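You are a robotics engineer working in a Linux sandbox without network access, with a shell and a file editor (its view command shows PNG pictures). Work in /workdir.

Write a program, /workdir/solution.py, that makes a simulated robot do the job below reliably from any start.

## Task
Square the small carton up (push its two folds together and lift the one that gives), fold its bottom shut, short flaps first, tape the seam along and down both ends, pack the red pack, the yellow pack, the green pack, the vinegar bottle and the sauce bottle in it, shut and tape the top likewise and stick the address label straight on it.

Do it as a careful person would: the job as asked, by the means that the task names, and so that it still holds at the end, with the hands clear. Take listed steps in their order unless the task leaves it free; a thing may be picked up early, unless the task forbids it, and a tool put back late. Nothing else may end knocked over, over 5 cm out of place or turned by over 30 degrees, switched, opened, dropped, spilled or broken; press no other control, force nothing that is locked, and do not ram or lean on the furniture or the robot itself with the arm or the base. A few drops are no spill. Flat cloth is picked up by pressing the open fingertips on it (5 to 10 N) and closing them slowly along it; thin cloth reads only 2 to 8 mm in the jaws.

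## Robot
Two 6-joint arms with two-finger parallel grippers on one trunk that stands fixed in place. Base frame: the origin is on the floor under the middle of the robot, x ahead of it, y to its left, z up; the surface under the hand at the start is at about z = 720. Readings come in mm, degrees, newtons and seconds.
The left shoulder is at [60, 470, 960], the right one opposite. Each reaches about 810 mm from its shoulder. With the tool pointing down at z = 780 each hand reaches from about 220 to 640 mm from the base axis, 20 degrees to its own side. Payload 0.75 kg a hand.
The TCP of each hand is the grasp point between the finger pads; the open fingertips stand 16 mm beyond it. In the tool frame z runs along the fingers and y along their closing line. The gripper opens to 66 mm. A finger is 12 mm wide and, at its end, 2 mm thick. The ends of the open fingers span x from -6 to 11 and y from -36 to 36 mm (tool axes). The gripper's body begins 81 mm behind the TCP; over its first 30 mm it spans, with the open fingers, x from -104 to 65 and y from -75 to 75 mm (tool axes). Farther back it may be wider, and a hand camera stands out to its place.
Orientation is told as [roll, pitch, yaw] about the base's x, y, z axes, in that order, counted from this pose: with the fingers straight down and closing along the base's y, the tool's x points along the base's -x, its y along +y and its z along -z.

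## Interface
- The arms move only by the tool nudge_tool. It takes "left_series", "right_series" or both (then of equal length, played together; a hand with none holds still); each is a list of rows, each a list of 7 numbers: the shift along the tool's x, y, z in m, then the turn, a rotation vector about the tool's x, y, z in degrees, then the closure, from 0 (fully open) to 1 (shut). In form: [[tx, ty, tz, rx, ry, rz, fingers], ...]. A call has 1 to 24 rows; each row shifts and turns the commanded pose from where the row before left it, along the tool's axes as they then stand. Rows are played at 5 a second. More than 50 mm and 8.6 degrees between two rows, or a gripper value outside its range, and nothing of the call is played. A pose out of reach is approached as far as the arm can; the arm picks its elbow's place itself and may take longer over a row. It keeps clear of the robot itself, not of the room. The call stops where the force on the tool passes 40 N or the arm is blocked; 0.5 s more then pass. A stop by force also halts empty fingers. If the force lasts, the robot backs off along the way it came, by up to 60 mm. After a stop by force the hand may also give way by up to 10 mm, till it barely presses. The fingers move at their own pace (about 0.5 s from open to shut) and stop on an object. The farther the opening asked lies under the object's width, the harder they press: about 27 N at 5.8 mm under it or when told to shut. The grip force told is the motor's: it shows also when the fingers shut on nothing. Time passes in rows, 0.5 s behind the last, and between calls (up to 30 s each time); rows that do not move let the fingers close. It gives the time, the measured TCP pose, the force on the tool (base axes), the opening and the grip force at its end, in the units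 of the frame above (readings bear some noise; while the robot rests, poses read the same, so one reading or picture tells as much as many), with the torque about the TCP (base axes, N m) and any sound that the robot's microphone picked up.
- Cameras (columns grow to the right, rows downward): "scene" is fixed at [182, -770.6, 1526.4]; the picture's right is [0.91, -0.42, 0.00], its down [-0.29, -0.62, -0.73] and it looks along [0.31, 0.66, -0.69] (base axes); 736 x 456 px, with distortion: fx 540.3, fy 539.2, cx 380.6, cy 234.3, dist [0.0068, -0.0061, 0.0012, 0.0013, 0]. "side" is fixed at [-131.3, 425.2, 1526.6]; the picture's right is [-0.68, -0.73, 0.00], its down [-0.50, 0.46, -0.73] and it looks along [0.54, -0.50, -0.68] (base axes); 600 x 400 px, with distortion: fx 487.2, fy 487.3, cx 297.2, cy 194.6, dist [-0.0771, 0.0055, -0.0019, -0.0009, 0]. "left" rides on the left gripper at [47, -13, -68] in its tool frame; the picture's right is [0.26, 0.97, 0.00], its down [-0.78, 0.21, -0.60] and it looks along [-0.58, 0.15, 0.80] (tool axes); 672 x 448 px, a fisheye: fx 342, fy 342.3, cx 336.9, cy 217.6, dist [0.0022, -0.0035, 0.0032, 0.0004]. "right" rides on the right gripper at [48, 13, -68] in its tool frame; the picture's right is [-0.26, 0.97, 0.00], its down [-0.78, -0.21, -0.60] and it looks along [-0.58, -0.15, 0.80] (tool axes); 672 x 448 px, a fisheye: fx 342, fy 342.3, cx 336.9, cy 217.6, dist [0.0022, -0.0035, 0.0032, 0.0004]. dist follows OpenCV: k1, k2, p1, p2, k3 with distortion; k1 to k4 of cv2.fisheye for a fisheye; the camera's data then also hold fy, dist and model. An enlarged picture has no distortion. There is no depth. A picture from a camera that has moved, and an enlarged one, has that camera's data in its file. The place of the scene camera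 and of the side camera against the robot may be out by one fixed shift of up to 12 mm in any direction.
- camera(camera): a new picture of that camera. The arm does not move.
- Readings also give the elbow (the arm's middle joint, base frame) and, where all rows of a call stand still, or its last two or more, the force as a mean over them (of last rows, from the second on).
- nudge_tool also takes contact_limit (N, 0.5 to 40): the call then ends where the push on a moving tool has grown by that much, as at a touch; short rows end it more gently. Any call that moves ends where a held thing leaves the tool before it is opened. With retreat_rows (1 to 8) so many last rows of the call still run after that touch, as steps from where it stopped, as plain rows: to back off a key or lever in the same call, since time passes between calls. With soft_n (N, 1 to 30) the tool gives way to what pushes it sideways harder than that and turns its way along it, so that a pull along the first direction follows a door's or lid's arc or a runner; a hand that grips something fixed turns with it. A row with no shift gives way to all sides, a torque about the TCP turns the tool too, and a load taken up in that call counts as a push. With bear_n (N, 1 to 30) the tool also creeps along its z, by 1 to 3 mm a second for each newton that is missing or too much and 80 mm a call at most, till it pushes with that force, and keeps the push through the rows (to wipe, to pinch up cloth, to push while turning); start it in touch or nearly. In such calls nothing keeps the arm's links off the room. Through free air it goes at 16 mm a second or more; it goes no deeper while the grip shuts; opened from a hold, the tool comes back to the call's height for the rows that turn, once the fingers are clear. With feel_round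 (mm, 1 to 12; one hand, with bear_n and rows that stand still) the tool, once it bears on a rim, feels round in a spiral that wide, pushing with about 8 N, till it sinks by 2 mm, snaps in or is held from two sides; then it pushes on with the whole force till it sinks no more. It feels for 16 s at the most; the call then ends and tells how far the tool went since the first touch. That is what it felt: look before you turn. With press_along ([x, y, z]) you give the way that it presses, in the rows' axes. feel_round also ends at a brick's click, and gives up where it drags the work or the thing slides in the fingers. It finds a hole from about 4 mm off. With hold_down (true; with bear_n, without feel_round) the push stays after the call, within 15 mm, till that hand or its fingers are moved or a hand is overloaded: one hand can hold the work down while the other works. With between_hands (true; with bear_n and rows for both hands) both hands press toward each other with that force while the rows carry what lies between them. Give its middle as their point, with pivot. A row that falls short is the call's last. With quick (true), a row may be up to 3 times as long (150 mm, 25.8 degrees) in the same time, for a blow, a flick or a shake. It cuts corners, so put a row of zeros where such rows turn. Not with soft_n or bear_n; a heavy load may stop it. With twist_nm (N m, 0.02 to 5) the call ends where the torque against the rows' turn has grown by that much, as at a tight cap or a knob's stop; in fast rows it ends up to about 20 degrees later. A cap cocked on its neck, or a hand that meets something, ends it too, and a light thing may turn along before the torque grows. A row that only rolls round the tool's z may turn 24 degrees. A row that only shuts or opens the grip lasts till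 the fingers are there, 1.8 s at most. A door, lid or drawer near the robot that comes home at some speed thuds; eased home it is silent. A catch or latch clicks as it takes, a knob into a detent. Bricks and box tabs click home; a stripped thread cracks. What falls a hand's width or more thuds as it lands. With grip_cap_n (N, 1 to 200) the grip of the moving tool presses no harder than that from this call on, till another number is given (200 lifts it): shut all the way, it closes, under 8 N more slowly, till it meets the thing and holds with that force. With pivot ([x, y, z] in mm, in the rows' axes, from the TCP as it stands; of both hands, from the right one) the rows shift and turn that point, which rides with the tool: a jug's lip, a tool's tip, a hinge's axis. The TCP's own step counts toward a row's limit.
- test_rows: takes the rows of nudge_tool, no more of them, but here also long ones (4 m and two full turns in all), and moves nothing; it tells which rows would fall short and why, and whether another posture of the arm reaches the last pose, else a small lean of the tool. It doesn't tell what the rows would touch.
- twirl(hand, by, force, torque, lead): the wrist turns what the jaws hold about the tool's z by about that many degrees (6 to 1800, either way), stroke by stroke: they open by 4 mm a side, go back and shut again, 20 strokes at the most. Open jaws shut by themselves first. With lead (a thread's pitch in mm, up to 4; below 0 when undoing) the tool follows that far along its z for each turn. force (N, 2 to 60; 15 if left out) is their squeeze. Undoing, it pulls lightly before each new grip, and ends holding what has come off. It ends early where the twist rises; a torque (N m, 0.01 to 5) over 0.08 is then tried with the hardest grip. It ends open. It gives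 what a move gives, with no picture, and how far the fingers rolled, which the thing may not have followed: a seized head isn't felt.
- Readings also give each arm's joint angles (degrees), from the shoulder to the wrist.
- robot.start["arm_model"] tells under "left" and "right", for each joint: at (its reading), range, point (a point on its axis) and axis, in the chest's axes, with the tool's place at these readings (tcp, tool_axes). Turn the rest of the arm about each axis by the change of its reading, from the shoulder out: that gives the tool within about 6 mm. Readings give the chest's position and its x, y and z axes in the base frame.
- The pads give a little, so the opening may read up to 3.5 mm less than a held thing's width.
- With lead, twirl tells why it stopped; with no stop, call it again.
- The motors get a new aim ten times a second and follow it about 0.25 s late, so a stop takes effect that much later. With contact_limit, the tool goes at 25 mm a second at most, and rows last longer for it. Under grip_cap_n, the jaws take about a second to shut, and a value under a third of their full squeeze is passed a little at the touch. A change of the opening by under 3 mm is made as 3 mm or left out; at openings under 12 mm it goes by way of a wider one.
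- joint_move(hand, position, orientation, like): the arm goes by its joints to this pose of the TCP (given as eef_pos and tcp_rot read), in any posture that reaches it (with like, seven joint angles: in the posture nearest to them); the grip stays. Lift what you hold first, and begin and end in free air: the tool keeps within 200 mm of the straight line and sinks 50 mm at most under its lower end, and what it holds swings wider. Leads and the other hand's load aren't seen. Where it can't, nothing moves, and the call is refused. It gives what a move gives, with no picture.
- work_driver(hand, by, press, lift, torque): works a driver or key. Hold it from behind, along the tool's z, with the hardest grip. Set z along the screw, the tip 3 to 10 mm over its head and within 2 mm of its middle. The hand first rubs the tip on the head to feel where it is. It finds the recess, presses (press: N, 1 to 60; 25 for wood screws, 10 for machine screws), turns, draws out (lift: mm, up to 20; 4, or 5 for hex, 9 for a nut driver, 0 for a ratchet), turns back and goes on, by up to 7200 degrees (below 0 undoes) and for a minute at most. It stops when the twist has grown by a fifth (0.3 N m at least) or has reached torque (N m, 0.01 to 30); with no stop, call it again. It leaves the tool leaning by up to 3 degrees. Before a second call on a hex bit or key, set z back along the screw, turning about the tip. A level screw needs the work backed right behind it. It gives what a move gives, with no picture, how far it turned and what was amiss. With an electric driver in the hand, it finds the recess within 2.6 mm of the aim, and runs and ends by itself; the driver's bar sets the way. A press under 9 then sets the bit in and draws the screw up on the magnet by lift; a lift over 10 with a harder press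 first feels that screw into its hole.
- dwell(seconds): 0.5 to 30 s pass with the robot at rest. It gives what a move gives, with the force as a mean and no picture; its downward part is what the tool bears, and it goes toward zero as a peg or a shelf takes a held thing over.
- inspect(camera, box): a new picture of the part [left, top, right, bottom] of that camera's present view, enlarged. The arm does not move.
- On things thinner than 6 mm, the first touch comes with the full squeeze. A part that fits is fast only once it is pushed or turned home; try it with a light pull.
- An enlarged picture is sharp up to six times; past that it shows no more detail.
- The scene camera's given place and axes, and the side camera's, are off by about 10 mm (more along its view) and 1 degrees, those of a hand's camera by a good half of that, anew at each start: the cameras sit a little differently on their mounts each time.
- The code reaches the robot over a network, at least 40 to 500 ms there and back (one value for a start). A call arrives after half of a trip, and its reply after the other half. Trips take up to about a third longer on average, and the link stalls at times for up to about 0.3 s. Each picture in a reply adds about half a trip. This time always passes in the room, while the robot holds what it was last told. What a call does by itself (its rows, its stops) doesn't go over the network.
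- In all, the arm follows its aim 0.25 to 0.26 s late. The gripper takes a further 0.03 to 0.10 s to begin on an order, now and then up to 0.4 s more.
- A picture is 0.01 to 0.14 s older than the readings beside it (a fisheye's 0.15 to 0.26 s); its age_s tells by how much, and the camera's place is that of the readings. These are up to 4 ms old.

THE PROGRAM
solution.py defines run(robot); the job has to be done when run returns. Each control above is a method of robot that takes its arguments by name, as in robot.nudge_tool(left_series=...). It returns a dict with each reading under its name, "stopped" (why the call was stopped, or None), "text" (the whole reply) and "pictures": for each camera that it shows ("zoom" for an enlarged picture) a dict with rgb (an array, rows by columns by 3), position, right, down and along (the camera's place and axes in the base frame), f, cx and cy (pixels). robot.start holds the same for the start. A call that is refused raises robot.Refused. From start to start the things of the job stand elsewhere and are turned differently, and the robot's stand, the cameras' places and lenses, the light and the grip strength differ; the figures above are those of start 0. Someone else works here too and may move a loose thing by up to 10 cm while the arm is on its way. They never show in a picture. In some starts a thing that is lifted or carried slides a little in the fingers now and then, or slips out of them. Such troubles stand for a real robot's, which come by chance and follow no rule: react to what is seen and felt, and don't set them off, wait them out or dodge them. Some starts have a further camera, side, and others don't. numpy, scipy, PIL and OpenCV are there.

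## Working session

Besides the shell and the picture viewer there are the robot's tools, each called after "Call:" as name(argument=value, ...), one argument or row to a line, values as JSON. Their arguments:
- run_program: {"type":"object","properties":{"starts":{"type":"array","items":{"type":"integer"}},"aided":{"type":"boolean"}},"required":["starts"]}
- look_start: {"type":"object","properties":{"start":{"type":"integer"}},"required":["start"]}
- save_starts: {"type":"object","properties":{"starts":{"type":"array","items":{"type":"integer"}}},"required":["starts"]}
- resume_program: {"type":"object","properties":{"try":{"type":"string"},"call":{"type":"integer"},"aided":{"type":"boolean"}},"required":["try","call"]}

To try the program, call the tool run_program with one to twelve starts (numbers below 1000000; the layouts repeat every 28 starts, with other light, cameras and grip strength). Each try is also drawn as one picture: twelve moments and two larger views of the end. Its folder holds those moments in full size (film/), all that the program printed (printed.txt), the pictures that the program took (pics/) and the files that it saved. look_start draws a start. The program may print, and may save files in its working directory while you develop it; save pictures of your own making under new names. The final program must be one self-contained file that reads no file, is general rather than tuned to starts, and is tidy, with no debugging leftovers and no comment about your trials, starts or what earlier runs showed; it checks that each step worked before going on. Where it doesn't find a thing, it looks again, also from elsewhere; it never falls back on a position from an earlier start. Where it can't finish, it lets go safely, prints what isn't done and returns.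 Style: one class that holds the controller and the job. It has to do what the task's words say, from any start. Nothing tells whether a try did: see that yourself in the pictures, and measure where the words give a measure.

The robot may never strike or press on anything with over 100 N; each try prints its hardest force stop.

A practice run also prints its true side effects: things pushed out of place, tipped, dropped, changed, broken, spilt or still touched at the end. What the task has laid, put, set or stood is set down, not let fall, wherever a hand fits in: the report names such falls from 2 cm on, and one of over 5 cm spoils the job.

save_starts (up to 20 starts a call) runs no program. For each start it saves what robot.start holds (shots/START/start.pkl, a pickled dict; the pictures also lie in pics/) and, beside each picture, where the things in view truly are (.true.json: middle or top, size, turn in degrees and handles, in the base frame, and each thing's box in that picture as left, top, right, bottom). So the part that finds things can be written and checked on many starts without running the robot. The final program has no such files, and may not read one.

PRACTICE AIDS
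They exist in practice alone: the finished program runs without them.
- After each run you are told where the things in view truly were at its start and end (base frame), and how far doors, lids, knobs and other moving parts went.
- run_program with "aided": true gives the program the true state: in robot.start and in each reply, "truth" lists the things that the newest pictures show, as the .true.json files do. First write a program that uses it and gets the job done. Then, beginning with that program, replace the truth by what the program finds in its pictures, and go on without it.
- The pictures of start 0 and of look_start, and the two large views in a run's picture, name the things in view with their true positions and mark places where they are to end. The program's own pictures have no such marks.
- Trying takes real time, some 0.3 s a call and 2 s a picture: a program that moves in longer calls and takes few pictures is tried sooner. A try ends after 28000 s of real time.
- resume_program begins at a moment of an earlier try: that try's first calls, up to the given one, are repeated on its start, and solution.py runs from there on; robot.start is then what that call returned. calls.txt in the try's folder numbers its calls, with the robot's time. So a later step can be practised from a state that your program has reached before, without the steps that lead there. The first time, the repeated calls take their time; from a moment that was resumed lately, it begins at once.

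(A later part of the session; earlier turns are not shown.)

```bash
cd /workdir; ls; wc -l src/*.py
```

```text
__pycache__
arm.py
boxlib.py
build.py
cal
dev.py
dv.py
gunlib.py
job.py
kin.py
mock.py
pics
plan.py
rooms_raw.pkl
runs
shots
solution.py
src
st.pkl
st026.pkl
st030.pkl
st032.pkl
st036.pkl
st038.pkl
st039.pkl
st041.pkl
st041a.pkl
st042.pkl
st043.pkl
st045.pkl
st048.pkl
st051.pkl
st052.pkl
st054.pkl
st057.pkl
st058.pkl
st060.pkl
start0
tools
view
   183 src/a_base.py
    48 src/b_const.py
    78 src/c_optics.py
    95 src/d_shapes.py
   214 src/e_models.py
   181 src/m_carry.py
   172 src/m_control.py
   101 src/m_find.py
   124 src/m_flaps.py
    57 src/m_hold.py
    48 src/m_job.py
    80 src/m_label.py
    90 src/m_pack.py
   107 src/m_plan.py
   122 src/m_sight.py
   143 src/m_square.py
   119 src/m_tape.py
  1962 total
```

```bash
cd /workdir; cat src/a_base.py src/b_const.py src/m_control.py
```

```text
"""Squares up, tapes, packs and labels a small carton with two arms.

Lengths are in mm, angles in degrees, forces in N. A pose is a 4 x 4 matrix in
the base frame. The box frame has its origin in the middle of the four walls,
u along the seam (left end to right end), z up and w = z x u.
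"""
import itertools

import cv2
import numpy as np
from scipy import ndimage
from scipy.spatial import ConvexHull
from scipy.spatial.transform import Rotation

X, Y, Z = np.eye(3)
HANDS = ('left', 'right')
SIDE = {'left': 1, 'right': -1}
TABLE = 720.0

# Arm: link lengths, joint ranges, and the servos' stiffness (N m/rad) and dead band.
UPPER_ARM, ELBOW_OFFSET, FOREARM, HAND = 300.0, 59.55, 300.0, 199.7
LOW = np.array([-175, -104, 2, -175, -105, -175.0])
HIGH = np.array([175, 70, 178, 175, 126, 175.0])
STIFFNESS = np.array([81, 300, 320, 68, 100, 7.5])
DEAD_BAND = np.array([0.16, 0.64, 0.48, 0.22, 0.2, 0.22])
BACKLASH = 0.08
OPENING = 66.0
TIP = np.array([3, 0, 16.0])
END_TIP = np.array([-2, 0, 16.0])
NO_PUSH = (np.zeros(3), TIP)
NO_LOAD = (0.0, np.zeros(3))


class Trouble(Exception):
    """A step did not work."""


def unit(v):
    v = np.asarray(v, float)
    return v / np.linalg.norm(v, axis=-1, keepdims=True)


def length(v):
    return np.linalg.norm(v, axis=-1)


def limited(v, most):
    return v * min(1, most / max(length(v), 1e-9))


def sin(a):
    return np.sin(np.radians(a))


def cos(a):
    return np.cos(np.radians(a))


def tan(a):
    return np.tan(np.radians(a))


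def atan(y, x):
    return np.degrees(np.arctan2(y, x))


def wrap(a, period=360):
    return (a + period / 2) % period - period / 2


def rot(axis, angle=1.0):
    """Rotation matrices about an axis, or from rotation vectors."""
    v = np.multiply.outer(angle, np.asarray(axis, float))
    return Rotation.from_rotvec(v.reshape(-1, 3), degrees=True).as_matrix().reshape(*v.shape, 3)


def rotvec(R):
    v = Rotation.from_matrix(R.reshape(-1, 3, 3)).as_rotvec(degrees=True)
    return v.reshape(R.shape[:-1])


def pose(p=(0, 0, 0), R=np.eye(3)):
    p = np.asarray(p, float)
    T = np.zeros(np.broadcast_shapes(p.shape[:-1], R.shape[:-2]) + (4, 4))
    T[..., :3, :3], T[..., :3, 3], T[..., 3, 3] = R, p, 1
    return T


def level(x, y, z, yaw):
    return pose((x, y, z), rot(Z, yaw))


def yaw_of(T):
    return atan(T[1, 0], T[0, 0])


def inv(T):
    return np.linalg.inv(T)


def place(T, points):
    """Points of a frame (or of many frames) in the base frame."""
    points = np.asarray(points, float)
    shift = T[..., :3, 3] if points.ndim == 1 else T[..., None, :3, 3]
    return points @ np.swapaxes(T[..., :3, :3], -1, -2) + shift


def axes(z, x=None, y=None):
    """Rotation with the given z axis and its x or y as near as may be to the one given."""
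    z = unit(z)
    y = unit(np.cross(z, x if y is None else np.cross(y, z)))
    return np.stack([np.cross(y, z), y, z], axis=-1)


def between(A, B, n):
    """n poses on the straight way from A to B, A left out."""
    k = np.arange(1, n + 1) / n
    return pose(A[:3, 3] + np.outer(k, B[:3, 3] - A[:3, 3]), A[:3, :3] @ rot(rotvec(A[:3, :3].T @ B[:3, :3]), k))


def gap(A, B):
    """Distance and angle between poses."""
    turn = np.swapaxes(A[..., :3, :3], -1, -2) @ B[..., :3, :3]
    return length(A[..., :3, 3] - B[..., :3, 3]), length(rotvec(turn))


def chain(hand, q):
    """Joint points, joint axes and tool pose for joint angles of shape (..., 6)."""
    s, q = SIDE[hand], np.asarray(q, float)
    a = rot(-s * Z, q[..., 0])
    b = a @ rot(Y, q[..., 1])
    c = b @ rot(Y, q[..., 2] - 90)
    d = c @ rot(-s * X, q[..., 3])
    e = d @ rot(Y, q[..., 4])
    f = e @ rot(-s * X, q[..., 5])
    shoulder = np.broadcast_to([60.0, 470.0 * s, 960.0], q.shape[:-1] + (3,))
    elbow = shoulder + b @ [ELBOW_OFFSET, 0, UPPER_ARM]
    wrist = elbow + FOREARM * c[..., 0]
    points = np.stack([shoulder, shoulder, elbow, wrist, wrist, wrist], axis=-2)
    lines = np.stack([-s * a[..., 2], a[..., 1], a[..., 1], -s * c[..., 0], d[..., 1], -s * e[..., 0]], axis=-2)
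    return points, lines, pose(wrist + HAND * f[..., 0], np.stack([-f[..., 2], f[..., 1], f[..., 0]], axis=-1))


def forward(hand, q):
    return chain(hand, q)[2]


def inverse(hand, T, bend=1):
    """Joint angles (elbow up; `bend` is the sign of the wrist's bend) for tool poses; NaN where out of reach."""
    s, upper = SIDE[hand], np.hypot(UPPER_ARM, ELBOW_OFFSET)
    v = place(T, [0, 0, -HAND]) - [60, 470 * s, 960]
    swing, rise, d = atan(v[..., 1], v[..., 0]), atan(v[..., 2], length(v[..., :2])), length(v)
    far = d >= upper + FOREARM
    d = np.minimum(d, upper + FOREARM - 1e-6)
    up = rise + np.degrees(np.arccos(np.clip((upper ** 2 + d * d - FOREARM ** 2) / (2 * upper * d), -1, 1)))
    down = np.degrees(np.arccos(np.clip((FOREARM ** 2 + d * d - upper ** 2) / (2 * FOREARM * d), -1, 1))) - rise
    q2 = 90 - up - atan(ELBOW_OFFSET, UPPER_ARM)
    M = np.swapaxes(rot(Z, swing) @ rot(Y, down), -1, -2) @ T[..., :3, :3]
    q = np.stack([-s * swing, q2, 90 - q2 + down, -s * atan(bend * M[..., 1, 2], -bend * M[..., 2, 2]),
                  bend * np.degrees(np.arccos(np.clip(M[..., 0, 2], -1, 1))),
                  -s * atan(bend * M[..., 0, 1], -bend * M[..., 0, 0])], axis=-1)
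    return np.where(far[..., None], np.nan, q)


def jacobian(hand, q, point=None):
    """Shift of a point on the tool (mm) and its turn, each per degree of the joints."""
    points, lines, T = chain(hand, q)
    point = T[..., :3, 3] if point is None else point
    shift = np.radians(np.cross(lines, point[..., None, :] - points))
    return np.swapaxes(np.concatenate([shift, lines], axis=-1), -1, -2)


def sag(hand, q):
    """How far the joints give under the arm's own weight."""
    points, lines, T = chain(hand, q)
    wrist = points[..., 3, :]

    def torque(at):
        return np.cross(lines, at[..., None, :] - points)[..., 2] * -9.81e-3

    return (torque(wrist) * [0, 0, 0.277, 0, 0, 0]
            + torque(wrist + 100 * T[..., :3, 2]) * [0, 0.208, -0.101, 0.406, 0.246, 0]
            + torque(wrist - 30 * T[..., :3, 0]) * [0, 0, 0, 0, 0, 0.134])

# Pairs of postures (left, right) from which the table is surveyed and the arms are calibrated.
SURVEY = [((18, -10, 102, 13, 85, 18), (40, 25, 48, 18, 106, 45)),
          ((-39, -17, 132, 53, 86, 27), (73, 36, 52, -23, 113, 0)),
          ((28, 45, 35, 4, 113, 32), (23, 42, 46, 36, 88, 102)),
          ((65, 37, 64, -34, 114, -16), (28, -22, 142, 65, 39, 15)),
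          ((61, 13, 82, 2, 67, -7), (49, -29, 128, -25, 68, 122)),
          ((45, 18, 72, 26, 74, 40), (-40, -10, 125, 35, 92, -5)),
          ((62, 49, 32, -15, 93, 127), (-17, 17, 84, 9, 87, -18)),
          ((26, 51, 43, 54, 74, 89), (7, 4, 92, 5, 88, 7))]
REST = np.array([25.0, -15, 100, 0, 95, 25])

# Outline of an open finger's end as its camera sees it (tool frame).
FINGER_OUTLINE = np.array([[[-9, 33.2, -19.4], [-2.4, 33.2, 13.6]], [[-1, 33.2, 15.6], [7.3, 33.2, 15.6]],
                           [[8.7, 34.6, 13.6], [15.3, 48.8, -19.4]]])

PACKS = ('red pack', 'yellow pack', 'green pack')
BOTTLES = ('vinegar bottle', 'sauce bottle')
# Size of each thing's block, and its middle in the thing's frame.
SHAPES = {**{name: ((72, 35, 112), (0, 0, 56)) for name in PACKS},
          **{name: ((34, 34, 92), (0, 0, 46)) for name in BOTTLES},
          'tray': ((200, 250, 15), (0, 0, 7.5)), 'feeder': ((120, 118, 75), (0, 0, 37.5)),
          'label': ((100, 114, 4), (0, 0, 0)), 'gun': ((307, 125, 58), (0, 0, 29)),
          'flat carton': ((370, 286, 13), (0, 0, 6.5)), 'box': ((226, 156, 288), (0, 0, 0)),
          'card': ((200, 430, 40), (100, 0, 20)), 'card top': ((200, 430, 300), (160, 0, 150)),
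          'far side': ((400, 2000, 300), (740, 0, 150))}

# The tape gun lies on its side; x runs from the handle to the roller.
ROLLER = np.array([140.5, -49.5, 29])
# The roller's way round the box, part by part: u, z, the handle's slope, and the push along u and z.
TAPE_WAY = {'show': [(175, 135, 82, 0, 0), (152, 100, 82, 0, 0)],
            'stick': [(150, 12, 82, 0, 0), (134, 12, 82, 0, 0), (124, 12, 82, -6, 0), (124, 14, 82, -8, 0),
                      (124, 18, 82, -10, 0), (124, 24, 82, -12, 0)],
            'up': [(124, 56, 82, -8, 0), (124, 72, 82, -3, 0), (122, 88, 82, 0, 0), (104, 89, 82, 0, 0)],
            'along': [(103, 83, 82, 0, -6), (100, 83, 82, 0, -9), (70, 83, 81, 0, -9), (40, 83, 78, 0, -9)],
            'on': [(38, 83, 78, 0, -9), (5, 83, 67, 0, -9), (-30, 83, 56, 0, -8), (-62, 83, 47, 0, -8),
                   (-98, 83, 37, 0, -8), (-116, 83, 32, 0, -1), (-131, 70, 30, 0, 0)],
            'down': [(-128, 58, 30, 1, 0), (-124, 55, 30, 7, 0), (-124, 52, 30, 8, 0), (-124, 6, 30, 8, 0)],
            'cut': [(-124, 8, 38, 7, 0), (-124, 10, 46, 7, 0), (-124, 12, 52, 8, 0), (-125, 12, 58, 9, 0)],
            'off': [(-142, 14, 52, 0, 0), (-146, 70, 54, 0, 0), (-136, 116, 62, 0, 0)],
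            'back': [(0, 130, 72, 0, 0), (120, 140, 80, 0, 0)]}
# How far the roller gives across the handle (mm/N) as the gun shifts between the pads.
GUN_GIVE = 1.6

# Where the goods stand in the box (u, w), their tilt as they are set down, and the right hand's grip on
# them (lean, offset). The gripper is nearly as long as the box and wider; so held, it clears the flaps.
STOWAGE = dict(zip(PACKS + BOTTLES, [(-53, -10, 9, 10, 27), (0, -10, 0, 10, 27), (53, -10, -9, 10, 27),
                                     (-21, 50, 0, 25, 0), (21, 50, 0, 25, 0)]))
    def __init__(self, robot):
        self.robot = robot
        self.reply = robot.start
        self.heard = ''
        self.zero = {h: np.zeros(6) for h in HANDS}
        self.mount = {h: np.eye(4) for h in HANDS}
        self.bias = {h: np.zeros(6) for h in HANDS}
        self.load = dict.fromkeys(HANDS, NO_LOAD)
        self.opening = {h: OPENING for h in HANDS}
        self.held = {h: np.zeros((0, 3)) for h in HANDS}
        self.things, self.shapes, self.taken = {}, dict(SHAPES), {}
        self.shear, self.flaps, self.rolls, self.sunk = 0.0, np.zeros((2, 4)), [0], 0.0
        self.seat, self.aim, self.surety, self.goal, self.sense, self.push = {}, {}, {}, {}, {}, {}
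        for hand in HANDS:
            self.restart(hand)

    # ------------------------------------------------------------------ arms

    def read_pose(self, hand):
        turn = Rotation.from_euler('xyz', self.reply[hand + '_tcp_rot'], degrees=True).as_matrix()
        return pose(self.reply[hand + '_eef_pos'], turn * [-1, 1, -1])

    def joints(self, hand):
        """True joint angles: the readings, sharpened by the pose reading, plus the zero errors."""
        q = np.delete(np.array(self.reply[hand + '_joint angles'], float), 2)
        T, read = forward(hand, q), self.read_pose(hand)
        miss = np.r_[read[:3, 3] - T[:3, 3], rotvec(read[:3, :3] @ T[:3, :3].T)]
        J = jacobian(hand, q)
        return q + np.linalg.solve(J.T @ J + 0.05 * np.eye(6), J.T @ miss) + self.zero[hand]

    def tool(self, hand):
        return forward(hand, self.joints(hand))

    def wanted(self, hand):
        return forward(hand, self.goal[hand])

    def restart(self, hand):
        """Takes the measured pose as the commanded one, as the robot does after a stop."""
        self.aim[hand] = self.read_pose(hand)
        self.surety[hand] = np.diag([1e-4] * 3 + [0.02] * 3)
        self.goal[hand] = self.joints(hand)
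        self.sense[hand] = np.zeros(6)
        self.push[hand] = NO_PUSH

    def give(self, hand, q, force, point):
        """Joint offsets at which the soft joints exert a force at a point of the tool."""
        J = np.degrees(jacobian(hand, q, place(forward(hand, q), point))[..., :3, :]) / 1000
        return np.degrees(np.einsum('...ij,...i->...j', J, force) / STIFFNESS)

    def shortfall(self, hand, directions):
        """The added force that would take out what the tool lags along some directions."""
        q, point, D = self.goal[hand], self.push[hand][1], np.atleast_2d(directions)
        lag = place(self.wanted(hand), point) - place(self.tool(hand), point)
        softness = D @ jacobian(hand, q, place(self.wanted(hand), point))[:3] @ self.give(hand, q, D, point).T
        return np.linalg.solve(softness, D @ lag) @ D

    def strength(self, hand, q, force, point):
        """How many times a force the arm can exert before its command lies too far beyond the tool."""
        beyond = np.einsum('...ij,...j->...i', jacobian(hand, q)[..., :3, :], self.give(hand, q, force, point))
        return 50 / np.maximum(length(beyond), 1e-3)

    def bearable(self, push):
        """Pushes scaled down alike to what the arms can exert."""
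        share = min(1, *(self.strength(h, self.goal[h], *p) for h, p in push.items()))
        return {h: (share * force, point) for h, (force, point) in push.items()}

    def commands(self, hand, path, push, free):
        """Joint commands that make up for dead band, sag, load and the push along a path."""
        last, sense, senses = self.joints(hand) if free else self.goal[hand], self.sense[hand], []
        for q in path:
            sense, last = np.clip(sense + (q - last) / 0.15, -1, 1), q
            senses.append(sense)
        k = np.arange(1, len(path) + 1)[:, None] / len(path)
        weight, middle = self.load[hand]
        before = self.give(hand, path, *self.push[hand])
        offset = before + k * (self.give(hand, path, *push) - before) + self.give(hand, path, weight * Z, middle)
        self.goal[hand], self.sense[hand], self.push[hand] = path[-1], sense, push
        return path + DEAD_BAND * senses - sag(hand, path) - self.bias[hand] - self.zero[hand] + offset

    def drive(self, paths, opening=None, push=None, free=False, **options):
        """Plays joint paths of equal length. Openings and pushes are reached at the end.

        In free air the arms learn their steady error.
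        """
        opening, push, rows = opening or {}, self.bearable(push) if push else {}, {}
        aims, widths = {}, {}
        for hand, path in paths.items():
            path = np.array(path, float)
            if np.isnan(path).any():
                raise Trouble(f'a pose is out of the {hand} arm\'s reach')
            command = self.commands(hand, path, push.get(hand, self.push[hand]), free)
            aims[hand] = np.concatenate([[self.aim[hand]], forward(hand, np.clip(command, LOW + 0.3, HIGH - 0.3))])
            widths[hand] = np.broadcast_to(opening.get(hand, self.opening[hand]), len(path))
        sizes = np.max([np.maximum(d / 49, a / 8.4) for T in aims.values() for d, a in [gap(T[:-1], T[1:])]], axis=0)
        parts = np.maximum(np.ceil(sizes), 1).astype(int)
        for hand, T in aims.items():
            T = aims[hand] = np.concatenate([T[:1]] + [between(a, b, n) for a, b, n in zip(T, T[1:], parts)])
            steps = inv(T[:-1]) @ T[1:]
            widths[hand] = np.repeat(widths[hand], parts)
            closure = np.clip(1 - widths[hand] / OPENING, 0, 1)
            rows[hand] = np.column_stack([steps[:, :3, 3] / 1000, rotvec(steps[:, :3, :3]), closure])
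        for first in range(0, parts.sum(), 24):
            last = min(first + 24, parts.sum())
            self.take(self.robot.nudge_tool(**{h + '_series': r[first:last].tolist() for h, r in rows.items()},
                                            **options))
            for hand in paths:
                self.aim[hand], self.opening[hand] = aims[hand][last], widths[hand][last - 1]
            if self.reply['stopped'] or any('approached' in key for key in self.reply):
                for hand in paths:
                    self.restart(hand)
                raise Trouble(f"a move ended early ({self.reply['stopped'] or 'out of reach'})")
        for hand in paths if free else ():
            self.learn(hand)

    def learn(self, hand):
        """Explains what a free arm misses its goal by: first as an error in the record of the commanded pose
        (rows are relative, so a wrong beginning stays), the rest as a steady error of each joint."""
        q = self.goal[hand]
        miss = self.joints(hand) - q
        if np.abs(miss).max() < 2.5 and abs(q[4]) > 12:
            effect = inv(jacobian(hand, q, np.zeros(3)))
            self.surety[hand] = 0.9 * self.surety[hand] + effect.T @ effect
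            step = np.linalg.solve(self.surety[hand], effect.T @ (miss + self.bias[hand]))
            self.aim[hand] = pose(step[:3], rot(step[3:])) @ self.aim[hand]
            self.bias[hand] = self.bias[hand] + 0.4 * (miss - effect @ step)

    def take(self, reply):
        self.reply = reply
        self.heard += ''.join(line for line in reply['text'].split('\n') if line.startswith('heard'))

    def follow(self, poses, **options):
        """Plays tool poses, one row each."""
        self.drive({h: inverse(h, np.array(T), np.sign(self.goal[h][4])) for h, T in poses.items()}, **options)

    def move(self, targets, step=30.0, rows=1, **options):
        """Moves the tools straight to their targets, at most `step` mm a row."""
        gaps = [gap(self.wanted(h), T) for h, T in targets.items()]
        rows = max(rows, *(int(np.ceil(max(d / step, a / 5.5))) for d, a in gaps))
        self.follow({h: between(self.wanted(h), T, rows) for h, T in targets.items()}, **options)

    def shift(self, shifts, **options):
        self.move({h: pose(v) @ self.wanted(h) for h, v in shifts.items()}, **options)

    def swing(self, postures, opening=None):
        """Moves the arms straight in joint space, through free air."""
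        rows = 2
        for hand, q in postures.items():
            k, before = np.linspace(0, 1, 41), {h: self.goal[h] for h in postures}
            straight = np.flatnonzero(np.abs(before[hand][4] + k * (q[4] - before[hand][4]) - self.zero[hand][4]) < 11)
            if len(straight) and np.abs(q - before[hand]).max() > 0.1:
                first, last = k[max(straight[0] - 2, 0)], k[min(straight[-1] + 2, 40)]
                if first:
                    self.swing({h: a + first * (postures[h] - a) for h, a in before.items()})
                self.leap(hand, before[hand] + last * (q - before[hand]))
                return self.swing(postures, opening)
            T = forward(hand, np.linspace(before[hand], q, 21))
            d, a = gap(T[:-1], T[1:])
            rows = max(rows, int(np.ceil(20 * max(d.max() / 38, a.max() / 6.8))))
        self.drive({h: np.linspace(self.goal[h], q, rows + 1)[1:] for h, q in postures.items()}, opening, free=True)

    def leap(self, hand, q):
        """Moves an arm by its joints: where the wrist is straight, a pose does not tell them where to go."""
        command = self.commands(hand, q[None], self.push[hand], True)[0]
        T = forward(hand, command)
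        angles = Rotation.from_matrix(T[:3, :3] * [-1, 1, -1]).as_euler('xyz', degrees=True)
        self.take(self.robot.joint_move(hand=hand, position=T[:3, 3].tolist(), orientation=angles.tolist(),
                                        like=np.insert(command, 2, 0).tolist()))
        self.aim[hand] = T
        print('   leap',hand,self.robot.n,q,self.joints(hand)-q)
        if self.reply['stopped']:
            self.restart(hand)
            raise Trouble(f"a move ended early ({self.reply['stopped']})")
```

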